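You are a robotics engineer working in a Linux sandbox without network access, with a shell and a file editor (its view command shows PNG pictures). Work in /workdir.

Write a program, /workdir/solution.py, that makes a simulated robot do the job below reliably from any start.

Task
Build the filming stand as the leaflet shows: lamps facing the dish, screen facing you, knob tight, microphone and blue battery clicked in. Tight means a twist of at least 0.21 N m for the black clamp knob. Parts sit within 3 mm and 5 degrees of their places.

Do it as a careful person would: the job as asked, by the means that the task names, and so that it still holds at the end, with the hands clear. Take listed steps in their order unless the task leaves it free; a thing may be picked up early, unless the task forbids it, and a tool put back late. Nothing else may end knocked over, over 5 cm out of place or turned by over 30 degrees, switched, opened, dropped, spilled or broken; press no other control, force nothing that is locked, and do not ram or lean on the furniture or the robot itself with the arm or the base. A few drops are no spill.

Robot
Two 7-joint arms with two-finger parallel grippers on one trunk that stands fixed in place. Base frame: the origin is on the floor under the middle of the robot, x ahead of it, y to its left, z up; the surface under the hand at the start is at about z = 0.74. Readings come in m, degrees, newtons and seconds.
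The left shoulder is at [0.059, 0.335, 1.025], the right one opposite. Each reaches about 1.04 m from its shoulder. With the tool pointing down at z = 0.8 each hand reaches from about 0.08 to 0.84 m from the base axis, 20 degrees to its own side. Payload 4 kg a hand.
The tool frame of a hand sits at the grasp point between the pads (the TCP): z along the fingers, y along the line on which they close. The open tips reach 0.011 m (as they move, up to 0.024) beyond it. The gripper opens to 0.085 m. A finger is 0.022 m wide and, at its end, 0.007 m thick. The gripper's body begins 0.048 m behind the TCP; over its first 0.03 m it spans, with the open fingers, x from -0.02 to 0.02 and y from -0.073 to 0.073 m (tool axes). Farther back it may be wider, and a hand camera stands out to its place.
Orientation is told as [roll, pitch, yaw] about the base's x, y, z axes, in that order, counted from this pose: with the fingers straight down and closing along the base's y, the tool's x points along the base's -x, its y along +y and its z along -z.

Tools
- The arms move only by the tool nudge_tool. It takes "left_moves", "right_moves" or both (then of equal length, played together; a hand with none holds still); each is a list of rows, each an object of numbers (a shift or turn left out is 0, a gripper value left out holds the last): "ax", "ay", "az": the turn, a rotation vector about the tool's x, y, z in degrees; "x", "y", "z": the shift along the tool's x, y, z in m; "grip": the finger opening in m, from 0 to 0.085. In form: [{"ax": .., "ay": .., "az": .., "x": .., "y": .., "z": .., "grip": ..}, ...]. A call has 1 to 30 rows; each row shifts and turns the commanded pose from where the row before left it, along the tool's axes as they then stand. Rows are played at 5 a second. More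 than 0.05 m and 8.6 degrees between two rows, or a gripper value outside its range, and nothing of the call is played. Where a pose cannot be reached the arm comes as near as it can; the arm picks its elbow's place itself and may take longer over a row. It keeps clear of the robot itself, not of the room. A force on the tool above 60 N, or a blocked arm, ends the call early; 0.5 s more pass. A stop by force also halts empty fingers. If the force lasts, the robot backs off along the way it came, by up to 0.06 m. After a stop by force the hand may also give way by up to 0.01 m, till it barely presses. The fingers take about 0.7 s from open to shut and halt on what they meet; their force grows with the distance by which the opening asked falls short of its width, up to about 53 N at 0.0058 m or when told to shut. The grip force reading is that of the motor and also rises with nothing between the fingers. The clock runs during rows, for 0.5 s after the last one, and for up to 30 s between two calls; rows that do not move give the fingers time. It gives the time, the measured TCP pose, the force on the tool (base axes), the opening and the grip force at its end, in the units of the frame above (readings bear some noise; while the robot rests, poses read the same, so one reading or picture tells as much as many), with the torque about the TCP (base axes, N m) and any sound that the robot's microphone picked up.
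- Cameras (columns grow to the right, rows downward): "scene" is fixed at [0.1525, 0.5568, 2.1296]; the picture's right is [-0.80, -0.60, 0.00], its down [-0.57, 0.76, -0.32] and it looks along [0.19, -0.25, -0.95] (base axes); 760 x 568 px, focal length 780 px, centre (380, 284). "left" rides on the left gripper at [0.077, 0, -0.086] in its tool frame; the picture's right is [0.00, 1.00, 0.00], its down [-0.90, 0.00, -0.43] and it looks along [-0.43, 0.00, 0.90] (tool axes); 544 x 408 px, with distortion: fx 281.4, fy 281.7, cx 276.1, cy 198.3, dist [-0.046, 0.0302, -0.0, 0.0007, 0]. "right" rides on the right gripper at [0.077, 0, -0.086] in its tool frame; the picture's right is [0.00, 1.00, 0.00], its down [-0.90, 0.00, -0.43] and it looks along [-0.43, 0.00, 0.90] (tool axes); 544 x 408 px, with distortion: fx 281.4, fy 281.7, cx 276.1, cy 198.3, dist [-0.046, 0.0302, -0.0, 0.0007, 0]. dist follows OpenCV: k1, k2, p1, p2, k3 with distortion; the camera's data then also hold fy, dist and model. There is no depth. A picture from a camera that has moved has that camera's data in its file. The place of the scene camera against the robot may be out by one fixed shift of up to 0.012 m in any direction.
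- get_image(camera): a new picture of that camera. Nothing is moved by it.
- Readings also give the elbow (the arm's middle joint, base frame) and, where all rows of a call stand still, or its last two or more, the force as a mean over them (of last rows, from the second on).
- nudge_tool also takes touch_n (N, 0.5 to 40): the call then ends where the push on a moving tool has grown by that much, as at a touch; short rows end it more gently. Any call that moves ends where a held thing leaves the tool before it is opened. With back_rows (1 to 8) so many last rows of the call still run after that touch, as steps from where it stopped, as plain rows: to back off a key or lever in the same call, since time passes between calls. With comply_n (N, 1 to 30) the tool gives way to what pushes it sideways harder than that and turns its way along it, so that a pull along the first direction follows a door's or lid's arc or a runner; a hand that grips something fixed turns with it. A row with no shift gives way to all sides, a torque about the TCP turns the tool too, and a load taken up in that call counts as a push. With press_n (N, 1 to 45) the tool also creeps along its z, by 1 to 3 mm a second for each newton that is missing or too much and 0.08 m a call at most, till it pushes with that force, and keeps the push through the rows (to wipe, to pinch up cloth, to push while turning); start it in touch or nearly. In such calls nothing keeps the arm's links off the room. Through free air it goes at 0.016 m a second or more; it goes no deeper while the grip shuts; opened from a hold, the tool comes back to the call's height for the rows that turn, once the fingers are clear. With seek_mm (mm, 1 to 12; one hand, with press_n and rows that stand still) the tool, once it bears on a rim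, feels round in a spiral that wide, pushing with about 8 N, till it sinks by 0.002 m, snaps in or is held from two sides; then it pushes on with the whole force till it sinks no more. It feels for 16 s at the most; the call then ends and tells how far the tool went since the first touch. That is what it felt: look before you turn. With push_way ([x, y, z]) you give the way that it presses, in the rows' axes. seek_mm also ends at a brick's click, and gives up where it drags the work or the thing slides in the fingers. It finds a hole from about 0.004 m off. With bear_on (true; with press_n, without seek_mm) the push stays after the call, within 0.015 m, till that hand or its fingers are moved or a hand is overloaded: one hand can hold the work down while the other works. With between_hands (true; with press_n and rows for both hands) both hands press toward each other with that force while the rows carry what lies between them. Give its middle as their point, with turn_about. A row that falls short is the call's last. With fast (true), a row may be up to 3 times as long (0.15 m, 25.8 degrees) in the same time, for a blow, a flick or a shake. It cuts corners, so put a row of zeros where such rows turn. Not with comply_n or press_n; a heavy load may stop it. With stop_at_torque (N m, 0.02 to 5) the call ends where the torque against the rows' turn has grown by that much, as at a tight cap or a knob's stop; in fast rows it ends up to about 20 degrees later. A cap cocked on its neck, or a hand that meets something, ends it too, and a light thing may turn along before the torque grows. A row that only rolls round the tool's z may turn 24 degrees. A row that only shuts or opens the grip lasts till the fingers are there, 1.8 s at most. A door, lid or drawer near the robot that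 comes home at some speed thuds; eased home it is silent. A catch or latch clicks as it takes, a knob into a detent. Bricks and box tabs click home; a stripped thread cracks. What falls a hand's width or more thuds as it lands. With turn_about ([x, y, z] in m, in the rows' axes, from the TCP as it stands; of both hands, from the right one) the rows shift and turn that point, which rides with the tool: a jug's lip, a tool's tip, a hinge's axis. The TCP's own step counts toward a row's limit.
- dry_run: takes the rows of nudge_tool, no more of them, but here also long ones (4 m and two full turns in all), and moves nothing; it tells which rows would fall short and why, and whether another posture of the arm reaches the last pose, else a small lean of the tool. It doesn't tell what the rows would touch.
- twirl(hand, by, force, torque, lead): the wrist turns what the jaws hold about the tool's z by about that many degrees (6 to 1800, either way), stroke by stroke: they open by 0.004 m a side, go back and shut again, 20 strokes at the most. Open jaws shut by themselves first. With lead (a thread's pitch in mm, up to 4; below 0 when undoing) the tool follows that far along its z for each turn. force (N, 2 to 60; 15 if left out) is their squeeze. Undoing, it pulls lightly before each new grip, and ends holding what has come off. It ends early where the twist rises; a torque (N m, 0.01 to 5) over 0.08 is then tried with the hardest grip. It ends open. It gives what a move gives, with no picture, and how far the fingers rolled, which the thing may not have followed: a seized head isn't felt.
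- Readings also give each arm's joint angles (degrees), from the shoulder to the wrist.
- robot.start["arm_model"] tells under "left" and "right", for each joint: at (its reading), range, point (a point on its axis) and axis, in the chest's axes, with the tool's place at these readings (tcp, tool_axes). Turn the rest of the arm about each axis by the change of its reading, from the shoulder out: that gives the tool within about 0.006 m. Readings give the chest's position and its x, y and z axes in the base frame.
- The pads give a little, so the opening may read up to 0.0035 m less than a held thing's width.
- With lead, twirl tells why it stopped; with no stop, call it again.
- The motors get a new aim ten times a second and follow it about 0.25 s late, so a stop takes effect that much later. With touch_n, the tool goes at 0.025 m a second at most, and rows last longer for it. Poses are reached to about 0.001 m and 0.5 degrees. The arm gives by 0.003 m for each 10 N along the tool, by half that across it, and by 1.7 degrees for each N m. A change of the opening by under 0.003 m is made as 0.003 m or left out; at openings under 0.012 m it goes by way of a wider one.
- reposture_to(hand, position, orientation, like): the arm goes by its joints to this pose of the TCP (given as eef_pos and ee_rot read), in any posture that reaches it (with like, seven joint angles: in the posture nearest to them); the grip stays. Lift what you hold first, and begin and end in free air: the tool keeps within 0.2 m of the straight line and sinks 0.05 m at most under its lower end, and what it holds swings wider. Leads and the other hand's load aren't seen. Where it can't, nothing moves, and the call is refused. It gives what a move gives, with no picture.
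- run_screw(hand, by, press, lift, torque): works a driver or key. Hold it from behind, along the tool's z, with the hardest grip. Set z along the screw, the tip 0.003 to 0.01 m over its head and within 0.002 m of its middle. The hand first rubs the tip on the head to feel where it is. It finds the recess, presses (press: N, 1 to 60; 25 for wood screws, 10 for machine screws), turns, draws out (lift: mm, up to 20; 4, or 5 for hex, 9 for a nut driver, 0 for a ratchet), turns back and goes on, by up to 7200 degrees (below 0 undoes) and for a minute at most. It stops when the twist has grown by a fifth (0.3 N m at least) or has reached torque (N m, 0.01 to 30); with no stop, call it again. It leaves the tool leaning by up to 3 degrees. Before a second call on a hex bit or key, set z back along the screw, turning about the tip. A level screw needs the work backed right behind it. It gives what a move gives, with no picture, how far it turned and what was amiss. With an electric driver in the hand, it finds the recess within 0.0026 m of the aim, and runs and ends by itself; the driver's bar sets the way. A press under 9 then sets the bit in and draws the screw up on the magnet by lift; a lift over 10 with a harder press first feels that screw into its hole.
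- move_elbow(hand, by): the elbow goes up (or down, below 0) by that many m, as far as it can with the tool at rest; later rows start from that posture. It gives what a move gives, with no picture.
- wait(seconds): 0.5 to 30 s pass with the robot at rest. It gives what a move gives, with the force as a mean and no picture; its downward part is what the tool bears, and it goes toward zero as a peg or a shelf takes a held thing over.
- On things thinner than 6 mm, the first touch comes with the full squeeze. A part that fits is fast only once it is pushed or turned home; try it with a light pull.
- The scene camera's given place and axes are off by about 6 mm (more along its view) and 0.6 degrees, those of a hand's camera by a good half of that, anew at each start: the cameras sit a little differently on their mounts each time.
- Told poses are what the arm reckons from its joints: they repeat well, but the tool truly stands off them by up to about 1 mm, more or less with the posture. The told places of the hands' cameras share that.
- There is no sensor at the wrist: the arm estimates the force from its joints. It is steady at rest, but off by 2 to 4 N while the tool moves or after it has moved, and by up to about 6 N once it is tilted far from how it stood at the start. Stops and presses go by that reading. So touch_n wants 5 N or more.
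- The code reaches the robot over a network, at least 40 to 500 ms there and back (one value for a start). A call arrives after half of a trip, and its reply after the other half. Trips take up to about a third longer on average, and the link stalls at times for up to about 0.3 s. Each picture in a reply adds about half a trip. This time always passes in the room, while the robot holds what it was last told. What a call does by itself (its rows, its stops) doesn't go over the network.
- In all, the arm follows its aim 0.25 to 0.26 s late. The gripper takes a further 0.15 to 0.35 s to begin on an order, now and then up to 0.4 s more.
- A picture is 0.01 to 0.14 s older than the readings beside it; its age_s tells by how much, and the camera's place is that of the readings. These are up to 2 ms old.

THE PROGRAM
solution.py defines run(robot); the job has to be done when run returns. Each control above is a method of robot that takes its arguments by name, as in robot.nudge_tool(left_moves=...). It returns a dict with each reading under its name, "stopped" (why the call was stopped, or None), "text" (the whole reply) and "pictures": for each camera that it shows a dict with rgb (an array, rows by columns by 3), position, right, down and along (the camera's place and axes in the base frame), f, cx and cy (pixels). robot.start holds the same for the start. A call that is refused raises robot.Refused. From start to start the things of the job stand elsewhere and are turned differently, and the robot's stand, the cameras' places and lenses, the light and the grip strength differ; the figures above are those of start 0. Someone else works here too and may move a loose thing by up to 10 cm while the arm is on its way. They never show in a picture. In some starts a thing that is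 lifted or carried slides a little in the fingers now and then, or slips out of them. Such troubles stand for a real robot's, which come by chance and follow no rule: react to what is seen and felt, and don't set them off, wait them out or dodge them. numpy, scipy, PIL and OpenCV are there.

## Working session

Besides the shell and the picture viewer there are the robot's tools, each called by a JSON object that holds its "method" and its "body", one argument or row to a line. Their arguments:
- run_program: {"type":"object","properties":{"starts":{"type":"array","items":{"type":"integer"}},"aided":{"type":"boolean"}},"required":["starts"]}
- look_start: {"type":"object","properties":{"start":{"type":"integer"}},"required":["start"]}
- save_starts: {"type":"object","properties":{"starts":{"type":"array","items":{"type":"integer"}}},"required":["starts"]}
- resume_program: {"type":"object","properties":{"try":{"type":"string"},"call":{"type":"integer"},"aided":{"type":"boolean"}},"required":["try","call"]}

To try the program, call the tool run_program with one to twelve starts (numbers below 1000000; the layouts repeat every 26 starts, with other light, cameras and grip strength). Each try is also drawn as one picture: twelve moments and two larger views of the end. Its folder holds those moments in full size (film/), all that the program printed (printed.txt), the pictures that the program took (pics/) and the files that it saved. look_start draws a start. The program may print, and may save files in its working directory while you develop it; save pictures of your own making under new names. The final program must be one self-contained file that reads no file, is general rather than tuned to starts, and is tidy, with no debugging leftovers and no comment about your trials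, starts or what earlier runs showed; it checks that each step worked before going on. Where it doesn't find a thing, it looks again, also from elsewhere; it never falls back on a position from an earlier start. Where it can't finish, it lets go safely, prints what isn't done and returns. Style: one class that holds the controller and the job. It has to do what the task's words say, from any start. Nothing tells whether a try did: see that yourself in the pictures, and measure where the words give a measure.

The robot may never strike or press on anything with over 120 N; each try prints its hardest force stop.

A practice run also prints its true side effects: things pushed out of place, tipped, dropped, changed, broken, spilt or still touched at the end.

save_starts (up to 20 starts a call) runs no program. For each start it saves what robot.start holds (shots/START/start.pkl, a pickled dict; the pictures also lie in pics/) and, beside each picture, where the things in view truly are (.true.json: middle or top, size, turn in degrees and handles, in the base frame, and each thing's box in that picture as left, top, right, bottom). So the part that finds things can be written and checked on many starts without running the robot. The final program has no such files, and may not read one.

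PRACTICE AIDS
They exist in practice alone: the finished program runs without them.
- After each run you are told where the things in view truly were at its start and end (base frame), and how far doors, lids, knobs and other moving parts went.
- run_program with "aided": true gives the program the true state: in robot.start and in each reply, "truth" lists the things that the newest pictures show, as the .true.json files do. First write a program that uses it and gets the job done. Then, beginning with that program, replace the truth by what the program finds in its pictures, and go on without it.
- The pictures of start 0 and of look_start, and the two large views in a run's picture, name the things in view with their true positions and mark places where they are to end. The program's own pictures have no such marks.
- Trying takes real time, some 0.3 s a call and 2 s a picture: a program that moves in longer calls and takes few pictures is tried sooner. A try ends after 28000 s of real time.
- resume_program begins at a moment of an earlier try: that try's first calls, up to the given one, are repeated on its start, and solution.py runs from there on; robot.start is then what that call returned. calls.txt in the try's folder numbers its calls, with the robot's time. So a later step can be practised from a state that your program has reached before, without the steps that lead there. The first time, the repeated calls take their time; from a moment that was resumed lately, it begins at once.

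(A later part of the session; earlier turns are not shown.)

```bash
cd /workdir && sed -n 860,1170p src/e_job.py
```

```text
        """A plan that lays the part down where the planner then finds a cheaper way for it, or None."""
        goals, extra = self.spare_places(part, 600)
        was, best = part.pose, None
        for goal in best_distinct(part.shape, goals, -extra, 0.08, 12):
            first = self.plan_transfer(part, goal[None], 0)
            part.pose = goal
            then = first and planner(part)
            part.pose = was
            if then and first.cost + then.cost < most:
                best, most = first, first.cost + then.cost
            if most < 9:
                break
        return best

    def hover_pose(self, hand, step, goal):
        """A tool pose over the seat from which the camera sees the host past the held part."""
        part, host = self.held[hand], self.built[step.host]
        obstacles, body = joined(self.scenery(part)), self.body(hand)
        above = cleared(body, goal @ part.grasp.pose, obstacles, step.depth + 0.015)
        back = unit(-above[:3, 0] * (1, 1, 0))
        mouth = apply(host.pose, host.shape.points)
        mouth = mouth[np.argsort(np.linalg.norm(mouth - apply(self.seat_of(step), step.depth * EZ), axis=1))[:80]]
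        best, least = above, np.inf
        for shift, lift in itertools.product((0, 0.015, 0.03, 0.045), (0, 0.02)):
            tool = shifted(above, shift * back + lift * EZ)
            screens = placed(joined([placed(part.shape.hull, inverse(part.grasp.pose)), finger_boxes(part.grasp.width)]), tool)
            cost = boxes_hide(screens, apply(tool, MOUNT[:3, 3]), mouth).mean() + 6 * (shift + lift)
            if cost < least and box_gaps(body, tool, obstacles)[0] > 0.012 and strain(self.arms[hand], tool) < strain(self.arms[hand], above) + 1:
                best, least = tool, cost
        return best

    def look_across(self, hand, step):
        """A list with the other hand's view of the held part, shifted so that it shows the host where that is thought to be."""
        other, host = OTHER[hand], self.built[step.host]
        mouth = apply(step.seat, (step.depth + 0.004) * EZ)
        across = unit(self.tools[hand][:3, 1] * (1, 1, 0))
        views = self.look_at(other, apply(host.pose, mouth), 0.22, [side * across - 0.8 * EZ for side in (-1, 1)])
        self.rest(other)
        for view in views:
            found = refitted(host.shape, host.pose, [view], self.known(host), spreads(0.05, 0.05, 1.5, 0.5), [0.002], SLIDING)
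            if found.edges > 0.3:
                view.camera = shifted(view.camera, apply(host.pose, mouth) - apply(found.pose, mouth))
        return views

    def aim(self, hand, step, both):
        """Looks at the host and at the held part, with one camera or both; tells whether the part sits as it was thought."""
        view = self.look(hand)
        self.see_stand(view, step.host)
        return not both and self.see_held(hand, [view]) or self.see_held(hand, [view, *self.look_across(hand, step)])

    def over_seat(self, hand, step, goal, least):
        """Moves the held part sideways to over its seat, at least so high; returns the tool's pose with it seated."""
        part, up = self.held[hand], self.seat_of(step)[:3, 2]
        tool = nearest_alike(part.shape, self.seat_of(step), goal) @ part.grasp.pose
        self.shift_to(hand, shifted(tool, max((self.tools[hand][:3, 3] - tool[:3, 3]) @ up, step.depth + least) * up))
        return tool

    def line_up(self, hand, step, goal):
        """Brings the held part just over its seat, and starts anew if it turns out to have slid in the fingers."""
        for _ in range(4):
            self.travel(hand, self.hover_pose(hand, step, goal))
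            if self.aim(hand, step, False):
                tool, up = self.over_seat(hand, step, goal, 0.012), self.seat_of(step)[:3, 2]
                if self.feel_to(hand, shifted(tool, (step.depth + 0.006) * up)) > 0.003:
                    self.shift_to(hand, shifted(self.tools[hand], 0.005 * up))
                if self.aim(hand, step, True):
                    return self.over_seat(hand, step, goal, 0.003)
            self.rise(hand, 0.015)
        raise RuntimeError(f'the {step.kind} does not keep its place in the hand')

    def insert(self, hand, step, goal):
        """Lowers the held part into its seat, as deep as the fingers may go."""
        part = self.held[hand]
        for _ in range(3):
            tool, up = self.line_up(hand, step, goal), self.seat_of(step)[:3, 2]
            heights = np.arange(0, max(step.depth - 0.006, MM), MM)
            widths = np.full(len(heights), part.grasp.width)
            free = np.isfinite(crowding(widths, shifted(tool, heights[:, None] * up), *self.scenery(part)))
            if not free.any() and step.kind != 'knob':
                raise RuntimeError(f'the {part.kind} sits too badly in the hand')
            self.clicked = False
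            if self.press_in(hand, step, tool, up, heights[np.argmax(free)]):
                return
            self.rise(hand, 0.015)
        raise RuntimeError(f'the {part.kind} does not go into its seat')

    def press_in(self, hand, step, tool, up, lowest):
        """Goes down to the lowest height over `tool`, feeling round for the hole if need be; tells whether the part is in."""
        part = self.held[hand]

        def height():
            return (self.tools[hand][:3, 3] - tool[:3, 3]) @ up

        def lower(force):
            aside = apply(part.pose, part.shape.middle) - apply(tool @ inverse(part.grasp.pose), part.shape.middle)
            self.feel_to(hand, shifted(tool, aside + ((lowest or -0.002) - aside @ up) * up), force)

        lower(6)
        if step.depth < 0.01:
            return True
        if height() > max(step.depth - 0.007, lowest + 0.002):
            self.play(hand, [{}], press_n=10, seek_mm=3, push_way=(-up @ self.tools[hand][:3, :3]).tolist())
        if lowest + 0.002 < height() < step.depth - 0.001:
            lower(11)
        if height() > max(0.6 * step.depth, lowest + 0.002):
            return False
        if step.clicks and not lowest:
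            self.press_to_click(hand, up)
        return True

    def bear_down(self, hand, up, force):
        """Moves the hand's aim by as much as the arm gives, so that it comes to push with about this force."""
        tool = self.tools[hand]
        more = (force - up @ self.readings[f'{hand}_wrist_force']) * GIVE * (1 + (up @ tool[:3, 2]) ** 2) / 2
        self.play(hand, rows_along(tool, straight_way(tool, shifted(tool, -more * up), 0.002)) + [{}] * 3)

    def press_to_click(self, hand, up):
        """Pushes ever harder until a click is heard or the hand sinks too far, and eases off."""
        start = self.tools[hand][:3, 3]
        for force in (18, 26, 34, 42, 49, 51):
            if not self.clicked and (start - self.tools[hand][:3, 3]) @ up < 0.007:
                self.bear_down(hand, up, force)
        self.bear_down(hand, up, 3)

    def tighten(self, hand):
        """Screws the knob down until the twist has risen to what is asked."""
        knob = self.held.pop(hand)
        knob.doubtful, start = True, self.tools[hand][2, 3]
        for _ in range(6):
            reply = self.call('twirl', hand=hand, by=1800, force=20, torque=KNOB_TWIST, lead=KNOB_PITCH)
            if reply['stopped']:
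                break
        knob.pose = shifted(knob.pose, (self.tools[hand][2, 3] - start) * EZ)
        if 'torque asked' not in str(reply['stopped']):
            raise RuntimeError(f'the knob did not get tight: {reply["stopped"]}')

    def push_home(self, part, step):
        """Pushes on the part's top with shut fingertips; returns the hand and the part's height over its seat as felt."""
        seat, height = self.seat_of(step), self.height_over_seat(part, step)
        top = apply(nearest_alike(part.shape, part.pose, seat), step.press)
        yaws = heading(seat[:3, 1]) + np.arange(0, 360, 180 if step.kind in ('head', 'camera') else 30)
        yaw, pitch = np.array(list(itertools.product(yaws, (0, -12, 12, -24, 24)))).T
        r = tool_rotation(yaw, pitch)
        tools = pose(r, top - r @ (tip_reach(0) * EZ) - 0.011 * np.sign(-r[:, 2, :1] * (pitch != 0)[:, None]) * r[:, :, 0])
        costs = (pitch / 12) ** 2 + crowding(np.zeros(len(tools)), shifted(tools, -(height + MM) * EZ), *self.scenery(part))
        costs = np.array([costs + strain(self.arms[hand], shifted(tools, 0.02 * EZ)) + 3 * np.linalg.norm(self.tools[hand][:3, 3] - top)
                          + (angle_of(inverse(self.tools[hand]) @ tools) / 150) ** 2 for hand in HANDS])
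        for h, k in zip(*np.unravel_index(cheapest(costs.ravel(), 30), costs.shape)):
            hand, above = HANDS[h], shifted(tools[k], 0.025 * EZ)
            if self.route_from_rest(hand, above, hand_boxes(0), joined([*self.scenery(), self.resting_boxes(OTHER[hand])])):
                break
        else:
            raise RuntimeError(f'there is no way to push on the {part.kind}')
        self.rest(OTHER[hand])
        if box_gaps(hand_boxes(0), self.tools[hand], self.obstacles(hand))[0] < 0.01:
            self.rise(hand)
        self.grip(hand, 0)
        self.travel(hand, above)
        self.shift_to(hand, shifted(tools[k], 0.01 * EZ))
        home = shifted(tools[k], -height * EZ)
        self.feel_to(hand, shifted(home, -0.006 * EZ), 10)
        if step.clicks:
            self.press_to_click(hand, EZ)
        elif self.tools[hand][2, 3] > home[2, 3] + 0.0015:
            self.bear_down(hand, EZ, 24)
        felt = self.tools[hand][2, 3] - home[2, 3]
        self.shift_to(hand, shifted(self.tools[hand], 0.045 * EZ), 0.012)
        return hand, felt

    def seated_fit(self, part, step, views):
        """The best pose for a part that stands in its seat, upright or leaning in its play, home or not."""
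        others = self.known(part)
        play = np.degrees(MM / step.depth) * (np.ptp(part.shape.corners, axis=0) < 0.025)
        leans = pose(np.array([turn(EX, a * play[1]) @ turn(EY, b * play[0]) for a in (0, -1, 1) for b in (0, -1, 1)]))
        pivot = pose(position=step.depth / 2 * EZ)
        heights = pose(position=np.arange(0, step.depth + 0.003, 0.003)[:, None, None] * EZ)
        poses = self.seat_of(step) @ pivot @ leans @ inverse(pivot) @ heights
        scores = overall_scores(part.shape, poses.reshape(-1, 4, 4), views, MM).reshape(poses.shape[:2]) - 0.01 * angle_of(leans)
        poses = [poses[k, np.argmax(scores[k])] for k in np.unique([0, np.argmax(scores.max(1))])]
        poses = [fitted(part.shape, t, views, others, spreads(1.5, 2, 0.7, 1), 3, about=t[:3, 3]) for t in poses]
        home, *raised = [judged(part.shape, t, views, others) for t in poses]
        return raised[0] if raised and raised[0].evidence > 1.15 * home.evidence + 5 else home

    def look_in_seat(self, part, step):
        """Looks from several sides whether a part that was let go of at its seat stands in it."""
        middle = apply(self.seat_of(step), part.shape.middle)
        found = self.seated_fit(part, step, self.look_round(middle, 0.24, 3, 35))
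        if found.edges > 0.3 and found.colours > 0.3:
            part.pose, part.doubtful = found.pose, False

    def see_seated(self, hand, part, step):
        """Looks at a part that has just been let go of, and returns how far above its seat it stands."""
        part.doubtful = True
        if self.opening(hand) < OPEN - 0.005 and box_gaps(hand_boxes(OPEN), self.tools[hand], self.obstacles(hand))[0] > 0.008:
            self.grip(hand, OPEN)
        view = self.look(hand)
        self.see_stand(view, step.host)
        found = self.seated_fit(part, step, [view])
        if found.edges > 0.4 and found.colours > 0.4:
            part.pose, part.doubtful = found.pose, False
        else:
            self.look_in_seat(part, step)
        if part.doubtful:
            raise RuntimeError(f'the {part.kind} does not show in its seat')
        return self.height_over_seat(part, step)

    def fit_part(self, step):
        """One step of the leaflet: fetches the part, puts it in, drives it home and checks it."""
        part = self.parts_for(step)[0]
        height = np.inf if part.doubtful else self.height_over_seat(part, step)
        if step.kind == 'knob' or part.jammed or height > step.depth - 0.004:
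            part, plan = self.plan_step(step)
            on_thread = step.kind == 'knob' and height < step.depth - 0.0015
            hand = self.take(part, plan) if on_thread else self.fetch(part, plan)
            if not on_thread:
                self.insert(hand, step, plan.goal)
            if step.kind == 'knob':
                self.tighten(hand)
            else:
                self.let_go(hand)
            part.doubtful, part.jammed = True, False
            self.rise(hand, 0.04)
            height = self.see_seated(hand, part, step)
        self.finish_part(part, step, height)

    def finish_part(self, part, step, height):
        """Pushes a part home if it stands proud of its seat or hasn't clicked, and notes it as built."""
        if step.kind not in ('dish', 'knob') and np.isfinite(height) and (height > 0.002 or step.clicks and not self.clicked):
            hand, felt = self.push_home(part, step)
            height = self.see_seated(hand, part, step)
            if abs(felt) < 0.002 and np.isfinite(height):
                part.pose, height = shifted(part.pose, -height * EZ), 0
        if height > (0.005 if step.kind == 'dish' else 0.003):
            part.jammed = not (step.clicks and self.clicked)
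            raise RuntimeError(f'the {part.kind} is not home')
        if step.clicks and not self.clicked:
            if part.shape.reversible:  # then its catch is at the other end
                part.pose, part.keyed, part.jammed = part.pose @ pose(turn(EX, 180), 2 * part.shape.middle), True, True
            raise RuntimeError(f'the {part.kind} did not click')
        part.pose = shifted(part.pose, -height * EZ)
        self.built[step.name] = part

    def settle_doubts(self, step):
        """Looks again for the loose parts that may have moved, and for those that the step needs and were not found."""
        for part in self.parts:
            wanted = step is not None and part.kind == step.kind
            if part.doubtful and self.is_loose(part) and (wanted or part.pose is not None):
                if wanted and part.pose is not None and np.isfinite(self.height_over_seat(part, step)):
                    self.look_in_seat(part, step)
                if part.doubtful:
                    self.find_again(part)

    def persist(self, name, action, step=None):
        """Tries an action a few times, freeing the hands and looking again after each trouble."""
        self.tried = {hand: [] for hand in HANDS}
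        for attempt in range(9):
            try:
                if attempt:
                    self.clear_hands()
                if not self.held:
                    if self.built['base'].doubtful or attempt in (2, 5):
                        self.find_base_again()
                    self.settle_doubts(step)
                    return action()
            except RuntimeError as trouble:
                print(f'{name}: {trouble}')
        raise RuntimeError(f'gave up on the {name}')

    def check_stand(self):
        """Looks round the finished stand, and counts as loose what clearly no longer shows in its seat."""
        views = self.look_round(self.built['base'].pose[:3, 3] + 0.1 * EZ, 0.32, 6, 40)
        results = [self.seated_fit(self.built[step.name], step, views) for step in STEPS]
        for step, found in zip(STEPS, results):
            if step.host not in self.built or found.due > 200 and found.edges < 0.15 and found.colours < 0.25:
                self.built.pop(step.name).doubtful = True

    def build(self):
        self.find_everything()
        try:
            self.persist('base', self.place_base)
        except RuntimeError as trouble:
            print(trouble)
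        for _ in range(2):
            for step in STEPS:
                if step.name not in self.built:
                    self.persist(step.name, functools.partial(self.fit_part, step), step)
            self.check_stand()
            if all(step.name in self.built for step in STEPS):
                break

    def run(self):
        try:
            self.build()
        except RuntimeError as trouble:
            print(trouble)
        for _ in range(3):
            self.clear_hands()
        undone = [step.name for step in STEPS if step.name not in self.built]
        if 'base' in self.built and abs(self.base_amiss()) > 20:
            undone.append('turning the screen to the front')
        print('Not done: ' + ', '.join(undone) if undone else 'The filming stand is built.')


def run(robot):
    StandBuilder(robot).run()
```

```bash
cd /workdir && ls runs/038_start139 | head -50; cat runs/038_start139/printed.txt | cut -c1-220; cat lg.sh tr.sh raw.sh
```

```text
calls.txt
ck_base.pkl
ck_blue_battery.pkl
ck_boom.pkl
ck_camera.pkl
ck_column.pkl
ck_dish.pkl
ck_end.pkl
ck_knob.pkl
ck_left_diffuser.pkl
ck_left_lamp.pkl
ck_left_lamp_battery.pkl
ck_left_stalk.pkl
ck_microphone.pkl
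ck_monitor.pkl
ck_power_bank.pkl
ck_reflector_card.pkl
ck_right_diffuser.pkl
ck_right_lamp.pkl
ck_right_lamp_battery.pkl
ck_right_stalk.pkl
ck_windshield.pkl
film
film.png
log.txt
ov
pics
printed.txt
solution.py
dish: the base is not where it was
dish: the base is not where it was
dish: the base is not where it was
power bank: the power bank is not home
power bank: the power bank is not home
blue battery: the blue battery did not click
The filming stand is built.
troubles=18 calls=1049 t=2210 real=2807 cpu=148
#!/bin/bash
# lg.sh run "step" [maxlines] : compact log of one step
awk -v s="===== $2 after" 'index($0,"=====")==1{p=(index($0,s)==1)} p' /workdir/runs/$1/log.txt | sed -E "s/\{'fast': True\}/F/; s/ q=\[[^]]*\]//; s/ +/ /g; s/\[ /[/g; s/\. / /g; s/\.\]/]/g; s/nudge //; s/the force on the tool changed by as much as was asked/touch/; s/'touch_n': /t/; s/-0\b/0/g; s/ t=[0-9]+//" | cut -c1-${W:-170} | head -${3:-60}
#!/bin/bash
# tr.sh run "trouble text" before after : context of the first such trouble
grep -m${5:-1} -B${3:-10} -A${4:-3} "!! $2" /workdir/runs/$1/log.txt | sed -E "s/\{'fast': True\}/F/; s/ +/ /g; s/\[ /[/g; s/\. / /g; s/\.\]/]/g; s/nudge //; s/ t=[0-9]+//; s/(left|right) hand out of reach, approached as far as the arm can//; s/the force on the tool changed by as much as was asked.*/touch/; s/'touch_n': /t/; s/\{'position.*\]\}//; s/ \(1 is at the shoulder\)//" | cut -c1-${W:-230}
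#!/bin/bash
# raw.sh run from to : log lines between two call numbers, with joints
awk -v a=$2 -v b=$3 '{ if (match($0,/#[0-9]+ /)) n=substr($0,RSTART+1,RLENGTH-2)+0; if (n>=a && n<=b) print }' /workdir/runs/$1/log.txt | sed -E "s/\{'fast': True\}/F/; s/ +/ /g; s/\[ /[/g; s/\. / /g; s/\.\]/]/g; s/nudge //; s/ t=[0-9]+//; s/(left|right) hand out of reach, approached as far as the arm can//; s/the force on the tool changed by as much as was asked/touch/; s/'touch_n': /t/; s/\{'position.*\]\}//" | cut -c1-${W:-260}
```

```bash
cd /workdir && grep -n '!!\|=====' runs/038_start139/log.txt | cut -c1-220; cat runs/038_start139/printed.txt | wc -l; ls -la runs | tail -20
```

```text
68:===== base after call 65 t=123 real=363
125:===== reflector card after call 110 t=222 real=495
166:===== dish after call 135 t=275 real=559
185:!! dish: the base is not where it was
226:!! dish: the base is not where it was
267:!! dish: the base is not where it was
328:===== monitor after call 254 t=481 real=759
366:===== power bank after call 276 t=521 real=804
426:!! power bank: the power bank is not home
487:!! power bank: the power bank is not home
548:!! power bank: the power bank is not home
601:===== left stalk after call 418 t=766 real=1063
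642:===== right stalk after call 441 t=811 real=1110
680:===== left lamp after call 463 t=851 real=1155
723:===== right lamp after call 485 t=893 real=1204
787:===== left diffuser after call 526 t=971 real=1308
831:===== right diffuser after call 549 t=1016 real=1362
879:===== left lamp battery after call 577 t=1066 real=1421
924:===== right lamp battery after call 599 t=1111 real=1466
937:!! right lamp battery: the right hand did not arrive: stopped in row 7 (right hand): the arm was blocked; the commanded pose is now the measured one
941:!! the right hand did not arrive: stopped in row 9 (right hand): the arm was blocked; the commanded pose is now the measured one
946:!! the right hand did not arrive: stopped in row 3 (right hand): the arm was blocked; the commanded pose is now the measured one
951:!! the right hand did not arrive: stopped in row 3 (right hand): the arm was blocked; the commanded pose is now the measured one
956:!! the right hand did not arrive: it fell short
960:!! the right hand did not arrive: stopped in row 3 (right hand): the arm was blocked; the commanded pose is now the measured one
1020:!! right lamp battery: the base is not where it was
1086:===== column after call 706 t=1332 real=1696
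1125:===== boom after call 729 t=1374 real=1742
1166:===== knob after call 751 t=1416 real=1785
1210:===== microphone after call 775 t=1636 real=2097
1220:!! microphone: the microphone is not as it was
1294:===== camera after call 829 t=1745 real=2208
1336:===== windshield after call 852 t=1790 real=2256
1350:!! windshield: the windshield is not as it was
1405:===== blue battery after call 896 t=1892 real=2384
1413:!! blue battery: the blue battery is not as it was
1510:!! blue battery: the blue battery did not click
1641:!! The filming stand is built.
8
drwxr-xr-x  4 agent agent 4096 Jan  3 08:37 030_start107
drwxr-xr-x  4 agent agent 4096 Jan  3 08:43 031_start107
drwxr-xr-x  5 agent agent 4096 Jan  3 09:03 032_start122
drwxr-xr-x  5 agent agent 4096 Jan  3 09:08 033_start122
drwxr-xr-x  4 agent agent 4096 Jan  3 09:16 034_start126
drwxr-xr-x  4 agent agent 4096 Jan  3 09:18 035_start126
drwxr-xr-x  4 agent agent 4096 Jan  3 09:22 036_start126
drwxr-xr-x  3 agent agent 4096 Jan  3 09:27 037_start126
drwxr-xr-x  5 agent agent 4096 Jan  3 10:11 038_start130
drwxr-xr-x  5 agent agent 4096 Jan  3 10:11 038_start132
drwxr-xr-x  5 agent agent 4096 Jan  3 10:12 038_start134
drwxr-xr-x  5 agent agent 4096 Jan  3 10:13 038_start136
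drwxr-xr-x  5 agent agent 4096 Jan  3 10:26 038_start139
drwxr-xr-x  5 agent agent 4096 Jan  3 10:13 038_start141
drwxr-xr-x  5 agent agent 4096 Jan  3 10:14 038_start143
drwxr-xr-x  5 agent agent 4096 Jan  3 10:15 038_start145
drwxr-xr-x  5 agent agent 4096 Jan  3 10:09 038_start147
drwxr-xr-x  5 agent agent 4096 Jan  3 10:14 038_start149
drwxr-xr-x  5 agent agent 4096 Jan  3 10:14 038_start151
drwxr-xr-x  5 agent agent 4096 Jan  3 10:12 038_start153
```

View /workdir/runs/038_start139/film.png

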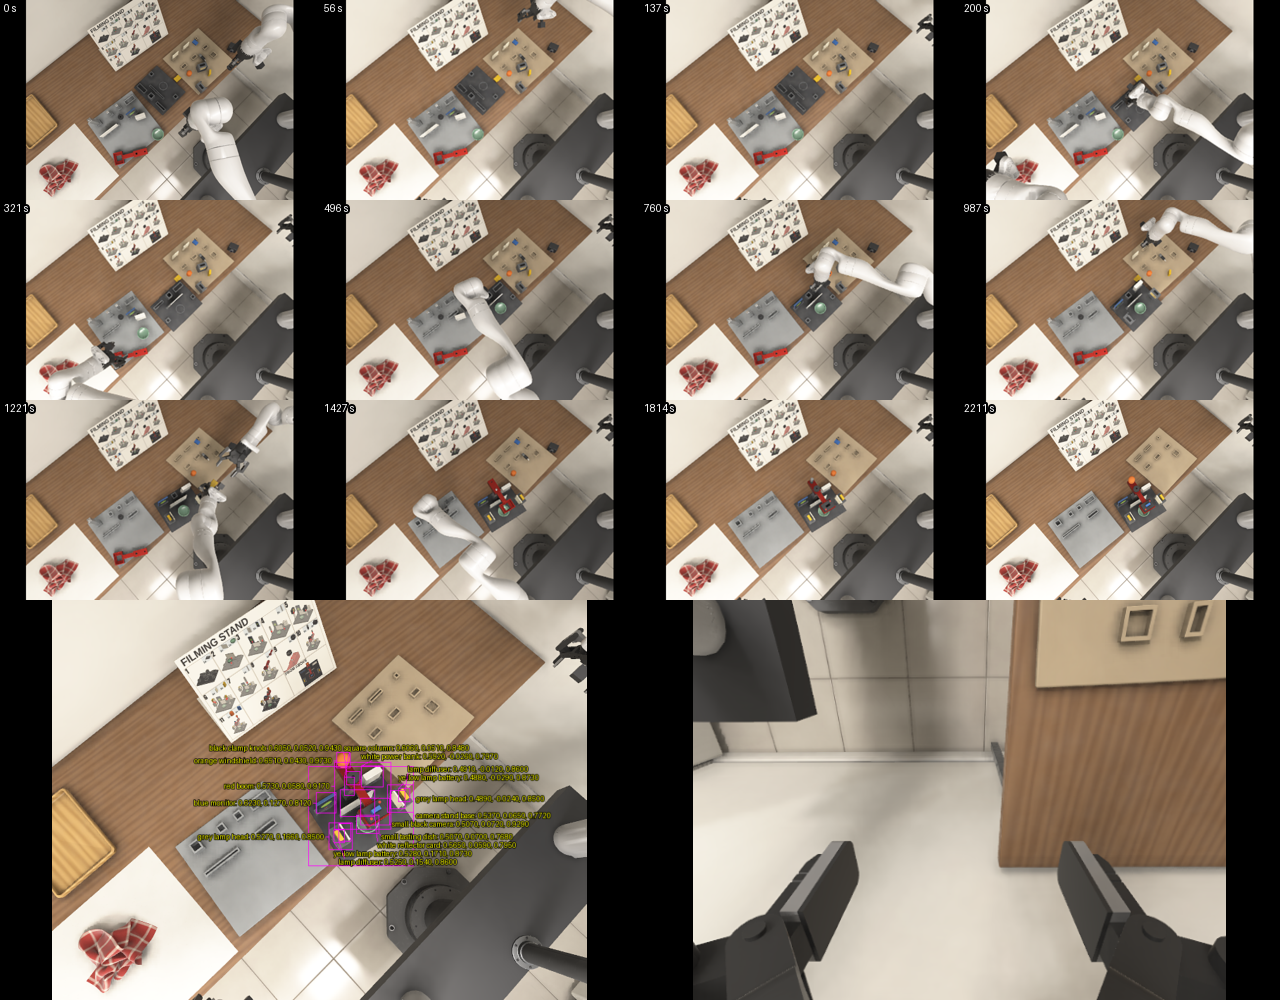

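```bash
cd /workdir && W=200 ./lg.sh 038_start139 'base' 60; W=200 ./lg.sh 038_start139 'dish' 64
```

```text
===== base after call 65 real=363
> place_base
 > plan_base [0.59 0.07] -91.9919
 < plan_base cpu=2.9 .
 > carry_base .
 > unwind left
 #66 l n=3 F p=[410.3 601.4 1070.6] r=[0 0 90] F=[0.2 0.7 0.6] w=85.2 g=0 
 #67 repos l n=0 {'position': [0.43, 0.58, 1.07], 'orientation': [-1.55, 2.62, 87.51], 'like': [-49.04, 19.84, -18.63, 78.26, 3.21, 83.05, 123.5]} p=[427.5 579.3 1074.2] r=[-2 3 88] F=[0.3 0 -1.4] w=8
 #68 repos l n=0 {'position': [0.41, 0.6, 1.07], 'orientation': [0.0, 0.0, 90.0], 'like': [-38.09, 18.2, 0.26, 80.06, 0.08, 81.74, 127.83]} p=[409.6 600.8 1069.7] r=[0 0 90] F=[0.9 0.1 0.5] w=85.2 g=0
 > unwind right
 #69 r n=12 F p=[410.7 -458.6 1070.1] r=[0 0 -90] F=[0.3 1.5 1 ] w=85.2 g=0 
 #70 move_ r n=0 {'by': 0.3} p=[410.8 -458.7 1070 ] r=[0 0 -90] F=[0.4 0.2 0.5] w=85.2 g=0 right hand out of reach, approached as far as the arm can: row 1
 #71 repos r n=0 {'position': [0.42, 0.46, 1.08], 'orientation': [1.51, -1.32, -89.75], 'like': [-32.13, 8.66, -14.68, 91.18, 3.03, 78.6, 107.36]} p=[415.9 -460.9 1080.1] r=[2 -1 -90] F=[0 0.2 0.4] w=
 #72 repos r n=0 {'position': [0.41, 0.46, 1.07], 'orientation': [0.0, 0.0, -90.0], 'like': [-20.52, 8.83, 0.04, 92.42, 0.0, 78.75, 110.48]} p=[409.8 -459.3 1069.9] r=[0 0 -90] F=[0.1 -1 1.9] w=85.2 g
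 > reach_round left base@[698.5 78.6 740.1][0.1 0 2 ] grasp([-98.2 -30 43.8][180 30 180] w=24 c=0.6)
 #73 l n=12 F p=[602.8 45.5 814.3] r=[0 -30 2] F=[0.4 0.2 0.5] w=85.2 g=0 
 ~ 0074_001_reach_round_base d=[0.8 0.1 0 ][0 0 0] due=3009 e=0.61 c=0.88
 #75 l n=3 p=[602.5 45.1 814.7] r=[0 -30 2] F=[0.4 0.5 0.8] w=46.4 g=0 
 #76 l n=8 {t8} p=[601.2 45 783 ] r=[0 -30 2] F=[1.3 1.1 0.3] w=46.4 g=0 
 > reach_round right base@[699.3 78.4 740.1][0.1 0 2 ] grasp([0 51 52.3][180 -30 90] w=30 c=0.5)
 #77 r n=15 F p=[698.4 129.2 822.5] r=[0 30 -88] F=[1.2 -1.2 -2.4] w=85.2 g=0 
 ~ 0078_002_reach_round_base d=[-1.2 0 0 ][0 0 0] due=2911 e=0.84 c=0.92
 #79 r n=3 p=[696.7 128.9 821.6] r=[0 30 -88] F=[1.9 0.4 -3.5] w=52.4 g=0 
 #80 r n=8 {t8} p=[696.4 129.4 792.4] r=[0 30 -88] F=[1.2 0.5 -1.7] w=52.0 g=0 
 #81 l n=2 p=[601.4 44.8 783.5] r=[0 -30 2] F=[0.6 0.5 1.5] w=24.8 g=44 
 #82 r n=2 p=[696.8 129.3 792.4] r=[0 30 -88] F=[0.3 0.1 -1.9] w=30.4 g=44 
 #83 l n=30 p=[484.1 97.5 802.1] r=[0 -30 -24] F=[-2.1 -1.5 -12.3] w=24.8 g=44 
 #84 l n=30 p=[534.4 173 806.6] r=[1 -30 -91] F=[-1.7 2.6 -7.9] w=24.8 g=43 
 #85 l n=6 p=[530.2 172.7 785.7] r=[1 -30 -91] F=[-4.2 4 -1.3] w=24.8 g=44 
 #86 l n=2 p=[529.9 172.3 786 ] r=[2 -30 -91] F=[-1.2 0.1 -1.2] w=42.4 g=0 
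 #87 l n=4 p=[529.8 171.8 834.4] r=[0 -30 -90] F=[1.3 0.7 -1.8] w=42.4 g=0 
 #88 r n=4 p=[609.8 74 843.1] r=[0 30 -180] F=[0.1 0.7 1.2] w=48.0 g=0 
 #89 r n=2 p=[610.6 72.9 849.1] r=[1 30 -180] F=[0.5 0.9 1.1] w=48.0 g=0 
 > unwind left
 #90 l n=13 F p=[410.5 600 1071.8] r=[0 0 90] F=[0.4 0.2 0.8] w=42.4 g=0 
 #91 move_ l n=0 {'by': 0.3} p=[410.4 600 1071.5] r=[0 0 90] F=[0.6 0.3 -2.4] w=42.4 g=0 left hand out of reach, approached as far as the arm can: row 1
 #92 repos l n=0 {'position': [0.56, 0.54, 1.09], 'orientation': [-22.55, -1.92, 70.76], 'like': [-11.49, 20.76, 31.74, 79.49, 149.11, -71.27, -22.9]} p=[556.3 544.7 1090.9] r=[-22 -2 71] F=[0.3 0.9 0
 #93 repos l n=0 {'position': [0.67, 0.5, 1.15], 'orientation': [-42.82, -12.91, 62.5], 'like': [-12.55, 21.07, 24.99, 78.62, 131.17, -57.93, -5.71]} p=[670.9 499.9 1151.8] r=[-43 -13 62] F=[0 1.7 0.2
 #94 repos l n=0 {'position': [0.75, 0.49, 1.23], 'orientation': [-60.27, -25.38, 67.35], 'like': [-14.09, 21.23, 19.03, 77.98, 113.58, -43.68, 11.38]} p=[746.4 493.6 1232.6] r=[-60 -25 67] F=[0.1 0.8
 #95 repos l n=0 {'position': [0.78, 0.53, 1.3], 'orientation': [-74.8, -33.47, 82.6], 'like': [-16.1, 21.25, 13.88, 77.57, 96.33, -28.5, 28.34]} p=[781.1 533.4 1303.2] r=[-75 -33 83] F=[0.5 1.5 0.8] 
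 #96 repos l n=0 {'position': [0.78, 0.61, 1.34], 'orientation': [-81.92, -36.2, 100.76], 'like': [-18.58, 21.11, 9.52, 77.4, 79.42, -12.42, 45.2]} p=[776.7 606.2 1336.6] r=[-82 -36 100] F=[0.2 0.4 -1
 #97 repos l n=0 {'position': [0.74, 0.69, 1.32], 'orientation': [-77.33, -36.94, 113.93], 'like': [-21.53, 20.82, 5.96, 77.47, 62.86, 4.58, 61.95]} p=[736.8 687.2 1318.7] r=[-78 -37 114] F=[0.7 0.1 0
 #98 repos l n=0 {'position': [0.67, 0.74, 1.26], 'orientation': [-60.99, -37.42, 117.38], 'like': [-24.96, 20.39, 3.21, 77.76, 46.65, 22.5, 78.59]} p=[666.6 743.6 1255.9] r=[-61 -37 118] F=[1.4 1.1 0
 #99 repos l n=0 {'position': [0.58, 0.75, 1.17], 'orientation': [-36.66, -34.01, 110.44], 'like': [-28.87, 19.81, 1.25, 78.3, 30.78, 41.33, 95.11]} p=[579.3 748.8 1169.9] r=[-37 -34 110] F=[0.8 0.3 0
 #100 repos l n=0 {'position': [0.49, 0.7, 1.1], 'orientation': [-13.59, -21.52, 99.43], 'like': [-33.24, 19.08, 0.1, 79.06, 15.26, 61.08, 111.53]} p=[489.3 695.7 1098.3] r=[-14 -21 99] F=[0.2 0.8 0.9
 #101 repos l n=0 {'position': [0.41, 0.6, 1.07], 'orientation': [0.0, 0.0, 90.0], 'like': [-38.09, 18.2, 0.26, 80.06, 0.08, 81.74, 127.83]} p=[409.4 600.7 1069.7] r=[0 0 90] F=[0.2 0.6 0.9] w=42.4 g=
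 > unwind right
 #102 r n=13 F p=[409 -458.4 1070.8] r=[0 0 -90] F=[0 0.2 0.7] w=48.0 g=0 
 #103 repos r n=0 {'position': [0.41, 0.46, 1.07], 'orientation': [0.0, 0.0, -90.0], 'like': [-20.52, 8.83, 0.04, 92.42, 0.0, 78.75, 110.48]} p=[410.1 -459.3 1069.9] r=[0 0 -90] F=[0.2 0.1 0.6] w=48.0
 > find_base_again
 #104 l n=2 p=[409.6 600.6 1069.9] r=[0 0 90] F=[0.5 0.8 0.6] w=84.8 g=0 
 #105 l n=9 F p=[603.4 224.1 958.1] r=[0 35 75] F=[0.9 0.7 -2 ] w=84.8 g=0 
 #107 l n=5 F p=[497.5 171.6 979.8] r=[-25 5 45] F=[0.3 0.2 -1.4] w=84.8 g=0 
 #109 l n=5 F p=[539.3 35.8 1002.7] r=[0 -10 60] F=[0.5 1 0.3] w=84.8 g=0 
 ~ 0110_003_find_base_again_base d=[1 0.6 0 ][0 0 0.2] due=7058 e=0.41 c=0.98
 ~ 0110_004_find_base_again_base d=[0.1 0.1 0 ][0 0 0.1] due=7053 e=0.41 c=0.98
< place_base cpu=5.3 None
===== dish after call 135 real=559
> plan_transfer dish@[512.2 270.7 750 ][0 0 2.1]
< plan_transfer cpu=0.9 plan(cost=0.9 left grasp([0 0 27.7][180 0 180] w=66 c=0.9) second=None)
> reach_round left dish@[512.2 270.7 750 ][0 0 95.3] grasp([0 0 27.7][180 0 180] w=66 c=0.9)
 #136 l n=8 F p=[512.7 271 808.1] r=[0 0 95] F=[0.4 0.2 -2.2] w=85.2 g=0 
 ~ 0137_013_reach_round_dish d=[0.4 0.4 0 ][0 0 0.7] due=653 e=0.68 c=0.82
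 #138 l n=3 p=[512.8 271 808.2] r=[0 0 95] F=[0.6 0.1 -2.4] w=85.2 g=0 
 #139 l n=8 {t8} p=[513.4 269.9 777.6] r=[0 0 94] F=[0 1.1 0.3] w=85.2 g=0 
#140 l n=2 p=[513.2 269.9 777.9] r=[0 0 94] F=[0.6 1.4 2.1] w=65.6 g=44 
#141 l n=4 p=[512.2 269.9 785.5] r=[0 0 94] F=[0.2 1.3 -2.7] w=65.6 g=44 
#142 l n=3 p=[513.1 269.5 807.8] r=[0 0 94] F=[0.4 0.4 -1.4] w=65.6 g=44 
> insert left dish [531 75 755][0 0 164.8]
 > line_up left dish [531 75 755][0 0 164.8]
 #143 l n=15 p=[487.1 87.3 802.1] r=[0 0 164] F=[1 0.6 0.5] w=65.6 g=44 
 ~ 0144_014_see_stand_base d=[1.1 -1.2 0 ][0 0 0] due=2333 e=0.28 c=0.92
 ~ 0144_015_see_held_dish d=[0.1 0.1 0.2][0.1 0.1 0.1] due=757 e=0.78 c=0.84
 #145 l n=4 p=[532.3 74.7 802.6] r=[0 0 165] F=[0 0.1 -1 ] w=65.6 g=44 
 #146 l n=3 {t8} p=[531.5 75.5 792.2] r=[0 0 165] F=[0.4 0.2 -1.4] w=65.6 g=43 
 ~ 0147_016_see_stand_base d=[0 0.8 0 ][0 0 0.1] due=2702 e=0.19 c=0.62
!! dish: the base is not where it was
> free_hand right
> free_hand left
 #148 l n=2 p=[531 75.1 802.2] r=[0 0 165] F=[0.3 0.8 -2.4] w=65.6 g=44 
 > put_down left [573.8 326.1 749.9][0 0 104.9]
 #149 l n=13 p=[574.8 325.8 838 ] r=[0 0 105] F=[0.9 0.4 -1 ] w=65.6 g=44 
 #150 l n=22 {t6} p=[574.8 326.2 777.9] r=[0 0 105] F=[-1 0.3 0.6] w=65.6 g=44 STOP stopped in row 18 (left hand): touch; the commanded pose now lies on the row's line, as far along as t 
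 #151 l n=2 p=[574.8 326.2 778 ] r=[0 0 105] F=[0.7 0.3 0 ] w=85.2 g=0 
 #152 l n=4 p=[574.4 325.1 827.7] r=[0 0 105] F=[0.1 0 -1.3] w=85.2 g=0 
#153 l n=8 F p=[409.4 601.2 1070.3] r=[0 0 90] F=[0.6 0.2 0.3] w=85.2 g=0 
> find_base_again
 #154 l n=8 F p=[560 228 957.4] r=[0 35 90] F=[0.1 0.8 0.7] w=85.2 g=0 
 #156 l n=5 F p=[513.7 113.8 998.8] r=[-12 5 75] F=[0.6 0.6 0.9] w=85.2 g=0 
 #158 l n=4 F p=[561.5 31 1002.1] r=[0 -10 90] F=[0.6 1.6 0.6] w=85.2 g=0 
 ~ 0159_017_find_base_again_base d=[1.1 0.1 0 ][0 0 0.2] due=6908 e=0.45 c=0.93
 ~ 0159_018_find_base_again_base d=[0.2 0.1 0 ][0 0 0.1] due=6914 e=0.45 c=0.93
> find_again dish@[574.5 326.7 750.1][0 0.1 104.8]
 #160 l n=9 F p=[583 462.3 910.5] r=[12 35 105] F=[0 0.9 -1.8] w=85.2 g=0 
 #162 l n=4 F p=[499.7 438.7 909.1] r=[-12 35 105] F=[0.9 0.1 0.1] w=85.2 g=0 
 #164 l n=4 F p=[531.6 359.3 952.3] r=[-12 5 90] F=[1.1 0.4 0.4] w=85.2 g=0 
 #166 l n=4 F p=[574 305.5 958.9] r=[0 -10 90] F=[0 0.5 0.8] w=85.2 g=0 
 > find_in dish@[574.5 326.7 750.1][0 0.1 104.8] [4] [0.48 0.13] [0.78 0.53]
 < find_in cpu=0.8 found([574.4 326.7 750 ][0 0 2] due=1380 e=0.75 c=0.94 lead=0.71)
> plan_transfer dish@[574.4 326.7 750 ][0 0 104.3]
< plan_transfer cpu=0.6 plan(cost=1.6 left grasp([0 0 27.7][180 0 180] w=66 c=0.9) second=None)
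> reach_round left dish@[574.4 326.7 750 ][0 0 96.3] grasp([0 0 27.7][180 0 180] w=66 c=0.9)
 #168 l n=6 F p=[574.5 327.5 807.5] r=[0 0 96] F=[0.5 0.8 -1 ] w=85.2 g=0 
 ~ 0169_019_reach_round_dish d=[0.1 0.2 0 ][0 0 0.2] due=655 e=0.65 c=0.87
 #170 l n=3 p=[575 326.7 808 ] r=[0 0 97] F=[0 1 -1.8] w=85.2 g=0 
 #171 l n=8 {t8} p=[574.8 326.4 777.5] r=[0 0 97] F=[0.1 1.4 0.6] w=85.2 g=0 
#172 l n=2 p=[575 326.3 778 ] r=[0 0 97] F=[0.3 1.2 2.1] w=64.8 g=44 
#173 l n=4 p=[574 326.3 784.8] r=[0 0 97] F=[0.7 0.8 -1.8] w=64.8 g=44 
#174 l n=3 p=[574.6 326.5 807.2] r=[0 0 97] F=[0.7 1.1 -1.3] w=64.8 g=43 
> insert left dish [530.9 73.9 755 ][0 0 165]
 > line_up left dish [530.9 73.9 755 ][0 0 165]
 #175 l n=15 p=[486.2 85.7 802.2] r=[0 0 165] F=[1.3 1.8 -1.4] w=64.8 g=44 
 ~ 0176_020_see_stand_base d=[0.9 -1 0 ][0 0 0.1] due=2360 e=0.29 c=0.92
 ~ 0176_021_see_held_dish d=[0.4 0 0.2][0.1 0.2 0.1] due=747 e=0.79 c=0.84
 #177 l n=4 p=[531.6 73.9 801.9] r=[0 0 165] F=[0.5 0.5 0.9] w=64.8 g=44 
 #178 l n=3 {t8} p=[531.4 73.7 793 ] r=[0 0 165] F=[0.6 1 -1.3] w=64.8 g=44 
 ~ 0179_022_see_stand_base d=[0.8 0.7 0 ][0 0 0] due=2658 e=0.20 c=0.55
!! dish: the base is not where it was
> free_hand right
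> free_hand left
 #180 l n=2 p=[531.3 74 803 ] r=[0 0 165] F=[-1.9 0 -1.7] w=64.8 g=44 
```

```bash
cd /workdir && cat harness.py; cat tmp/ov.py
```

```text
# ===== development harness (never part of the final file) =====
import os, pickle, time, traceback, io, json, warnings
warnings.filterwarnings('ignore')
np.set_printoptions(precision=2, suppress=True, linewidth=200)
_LOG = open('log.txt', 'w', buffering=1); _DEPTH = [0]; _B = [None]; _T0 = time.time(); _print = print; _TROUBLES = []
os.makedirs('ov', exist_ok=True)
def _log(*a): _print(' ' * _DEPTH[0] + ' '.join(str(x) for x in a), file=_LOG)
def print(*a):
    _log('!!', *a); _TROUBLES.append(' '.join(map(str, a)))
def _show(t): return 'None' if t is None else f"{np.round(t[:3,3]*1000,1)}{np.round(Rotation.from_matrix(t[:3,:3]).as_euler('xyz',degrees=True),1)}"
def _diff(a, b):
    d = inverse(a) @ b; return f"{np.round(d[:3,3]*1000,1)}{np.round(np.degrees(rotation_vector(d[:3,:3])),1)}"
def _kind(shape): return next((k for k, v in SHAPES.items() if v is shape), '?')
class _Pickler(pickle.Pickler):
    def persistent_id(self, o): return _kind(o) if isinstance(o, Record) and hasattr(o, 'skin_paints') else None
class _Unpickler(pickle.Unpickler):
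    def persistent_load(self, k): return SHAPES[k]
class _Logged:
    def __init__(s, robot, n): s.r, s.start, s.Refused, s.n, s.truth, s.clock = robot, robot.start, robot.Refused, n, None, 0
    def __getattr__(s, name):
        def call(**k):
            s.n += 1
            try: R = getattr(s.r, name)(**k)
            except s.r.Refused as e:
                _log(f'#{s.n} {name} REFUSED', e); raise
            if name == 'get_image':
                s.truth = R.get('truth'); return R
            h = k.get('hand') or ('left' if 'left_moves' in k else 'right'); rows = k.get(h + '_moves', [])
            opts = {a: (np.round(b, 2).tolist() if isinstance(b, list) else b) for a, b in k.items() if not a.endswith('_moves') and a != 'hand' and b is not False}
            extra = '|'.join(l for l in R['text'].split('\n') if not l.startswith(('left_', 'right_', 'chest', 'clock', 'stopped', 'stops so', 'left joints', 'right joints')))
            s.clock = R['clock']
            _log(f"#{s.n} t={R['clock']:.0f} {name[:5]} {h[0]} n={len(rows)} {opts or ''} p={np.round(np.array(R[h+'_eef_pos'])*1000,1)} r={np.round(R[h+'_ee_rot'])} F={np.array(R[h+'_wrist_force'])} w={R[h+'_width']*1000:.1f} g={R[h+'_grasp_force']:.0f} q={np.round(R[h+'_joint angles']).astype(int)}",
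                 ('STOP ' + R['stopped'][:150]) if R['stopped'] else '', extra[:200])
            return R
        return call
def _brief(x):
    if isinstance(x, Record):
        if hasattr(x, 'name'): return x.name
        if hasattr(x, 'kind'): return x.kind + '@' + _show(x.pose)
        if hasattr(x, 'second'): return f'plan(cost={x.cost:.1f} {x.hand} {_brief(x.grasp)} second={_brief(x.second)})'
        if hasattr(x, 'shut') and x.pose.ndim == 2: return f'grasp({_show(x.pose)} w={x.width*1000:.0f} c={x.cost:.1f})'
        if hasattr(x, 'evidence'): return f"found({_show(x.pose)} due={x.due:.0f} e={x.edges:.2f} c={x.colours:.2f} lead={getattr(x,'lead',9):.2f})"
        return '.'
    if isinstance(x, np.ndarray): return _show(x) if x.shape == (4, 4) else str(x.round(3)) if x.size < 8 else f'[{len(x)}]'
    if isinstance(x, (list, tuple)): return '(' + ' '.join(map(_brief, x)) + ')' if len(x) < 4 else f'[{len(x)}]'
    return f'{x:.4f}' if isinstance(x, float) else str(x)[:30]
def _traced(name):
    f = getattr(StandBuilder, name)
    def g(self, *a, **k):
        _log(f'> {name}', *map(_brief, a)); _DEPTH[0] += 1; t = time.process_time()
        try: out = f(self, *a, **k)
        finally: _DEPTH[0] -= 1
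        if out is not None or time.process_time() - t > 3: _log(f'< {name} cpu={time.process_time()-t:.1f}', _brief(out))
        return out
    setattr(StandBuilder, name, g)
for _n in ('find_everything find_furniture find_parts find_in look_closer find_again find_base_again plan_transfer plan_passing reach_round carry_base look_across find_placed check_stand pass_over put_down set_aside '
           'free_hand place_base plan_base insert line_up press_in tighten push_home see_seated unwind inspect').split():
    if hasattr(StandBuilder, _n): _traced(_n)
def _tile(view, shape, t, others, size=300):
    px = project(view, apply(t, shape.corners))[0].clip(0, view.size); c = (px.min(0) + px.max(0)) / 2
    r = min(max((px.max(0) - px.min(0)).max() / 2 * 1.3, 40), 272); z = size / (2 * r); off = c - r
    img = cv2.warpAffine(view.image, np.array([[z, 0, (-off[0] + 0.5) * z - 0.5], [0, z, (-off[1] + 0.5) * z - 0.5]]), (size, size), flags=cv2.INTER_CUBIC).clip(0, 255).astype(np.uint8)
    idx, w = visible_edges(view, shape, t, others); P = apply(t, shape.points[idx]); T = shape.tangents[idx] @ t[:3, :3].T * shape.lengths[idx][:, None] * 0.2
    for p, q in zip(*[(project(view, P + s * T)[0] - off + 0.5) * z - 0.5 for s in (-1, 1)]): cv2.line(img, tuple((p * 16).astype(int)), tuple((q * 16).astype(int)), (0, 255, 0), 1, cv2.LINE_AA, 4)
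    return np.ascontiguousarray(img[::-1, ::-1])
_COUNT = [0]
def _note(tag, shape, t0, found, views, known, **more):
    _COUNT[0] += 1; n = _B[0].robot.n; name = f'ov/{n:04d}_{_COUNT[0]:03d}_{tag}_{_kind(shape).replace(" ","")}'
    _log(f'~ {name[3:]} d={_diff(t0, found.pose)} due={found.due:.0f} e={found.edges:.2f} c={found.colours:.2f}')
    img = np.hstack([_tile(v, shape, found.pose, known) for v in views[:3]]); cv2.putText(img, name[3:], (2, 12), 0, 0.42, (255, 255, 0)); cv2.imwrite(name + '.jpg', img[..., ::-1], [1, 92])
    with open(name + '.pkl', 'wb') as f: _Pickler(f).dump(dict(shape=shape, t=t0, pose=found.pose, views=[v.call for v in views], known=known, **more))
_refitted = refitted
def refitted(shape, t, views, known, *a, **k):
    found = _refitted(shape, t, views, known, *a, **k)
    import sys; _note(sys._getframe(1).f_code.co_name, shape, t, found, views, known, args=a, kw=k); return found
_seated_fit = StandBuilder.seated_fit
def _seated_fit2(self, part, step, views):
    found = _seated_fit(self, part, step, views)
    if views: _note('seated', part.shape, self.seat_of(step), found, views, self.known(part))
    return found
StandBuilder.seated_fit = _seated_fit2
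_view_of = StandBuilder.view_of
def _view_of2(self, hand, picture):
    v = _view_of(self, hand, picture); v.call = f'{self.robot.n:04d}_{hand}'
    with open(f'ov/v{v.call}.pkl', 'wb') as f: pickle.dump(dict(picture=picture, hand=hand, tool=v.tool, blinds=v.blinds, correction=self.corrections[hand], truth=self.robot.truth), f)
    return v
StandBuilder.view_of = _view_of2
_persist = StandBuilder.persist
def _persist2(self, name, *a, **k):
    state = {k: v for k, v in vars(self).items() if k != 'robot'}; state['readings'] = {k: v for k, v in self.readings.items() if k != 'pictures'}
    with open(f'ck_{name.replace(" ", "_")}.pkl', 'wb') as f: _Pickler(f).dump((self.robot.n, state))
    _log(f'===== {name} after call {self.robot.n} t={self.robot.clock:.0f} real={time.time()-_T0:.0f}')
    if name == _STOP: raise KeyboardInterrupt
    out = _persist(self, name, *a, **k)
    return out
StandBuilder.persist = _persist2
def run(robot):
    logged = _Logged(robot, 0)
    if _RESUME: logged.start = pickle.load(open('/workdir/shots/0/start.pkl', 'rb'))
    b = _B[0] = StandBuilder(logged)
    if _RESUME:
        b.robot.n, state = _Unpickler(open(_RESUME, 'rb')).load(); vars(b).update(state); StandBuilder.find_everything = lambda self: None; StandBuilder.place_base = (lambda self: None) if 'ck_base' not in _RESUME else StandBuilder.place_base
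        fresh = vars(b.add_part('card', None)); b.parts.pop()
        for p in b.parts: vars(p).update({k: v for k, v in fresh.items() if not hasattr(p, k)})
    try: b.run()
    except KeyboardInterrupt: pass
    except Exception: _log(traceback.format_exc()); _TROUBLES.append(traceback.format_exc()[-600:])
    with open('ck_end.pkl', 'wb') as f: _Pickler(f).dump((b.robot.n, {k: v for k, v in vars(b).items() if k not in ('robot', 'readings')}))
    _print('\n'.join(t[:600 if 'Traceback' in t or 'File' in t else 110] for t in _TROUBLES[:5] + _TROUBLES[5:][-2:]))
    _print(f'troubles={len(_TROUBLES)} calls={b.robot.n} t={b.robot.clock:.0f} real={time.time()-_T0:.0f} cpu={time.process_time():.0f}')
"""python tmp/ov.py run key key ... : overlays side by side (fit in green, start pose in 2nd row with -t)"""
import sys
from dev import *
r=sys.argv[1];keys=[k for k in sys.argv[2:] if k[0]!='-'];T=[];size=300
for k in keys:
    c=case(r,k)
    for v in c.views[:3]:
        T.append(tile(v,[(c.shape,c.pose)]+([k for k in c.known if np.linalg.norm(k[1][:3,3]-c.pose[:3,3])<0.15] if '-k' in sys.argv else []),size=size,zoom=0.7,gamma=0.7))
        if '-t' in sys.argv: T.append(tile(v,[(c.shape,c.t)],size=size,zoom=0.7,gamma=0.7))
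save(T,min(len(T),4))
```

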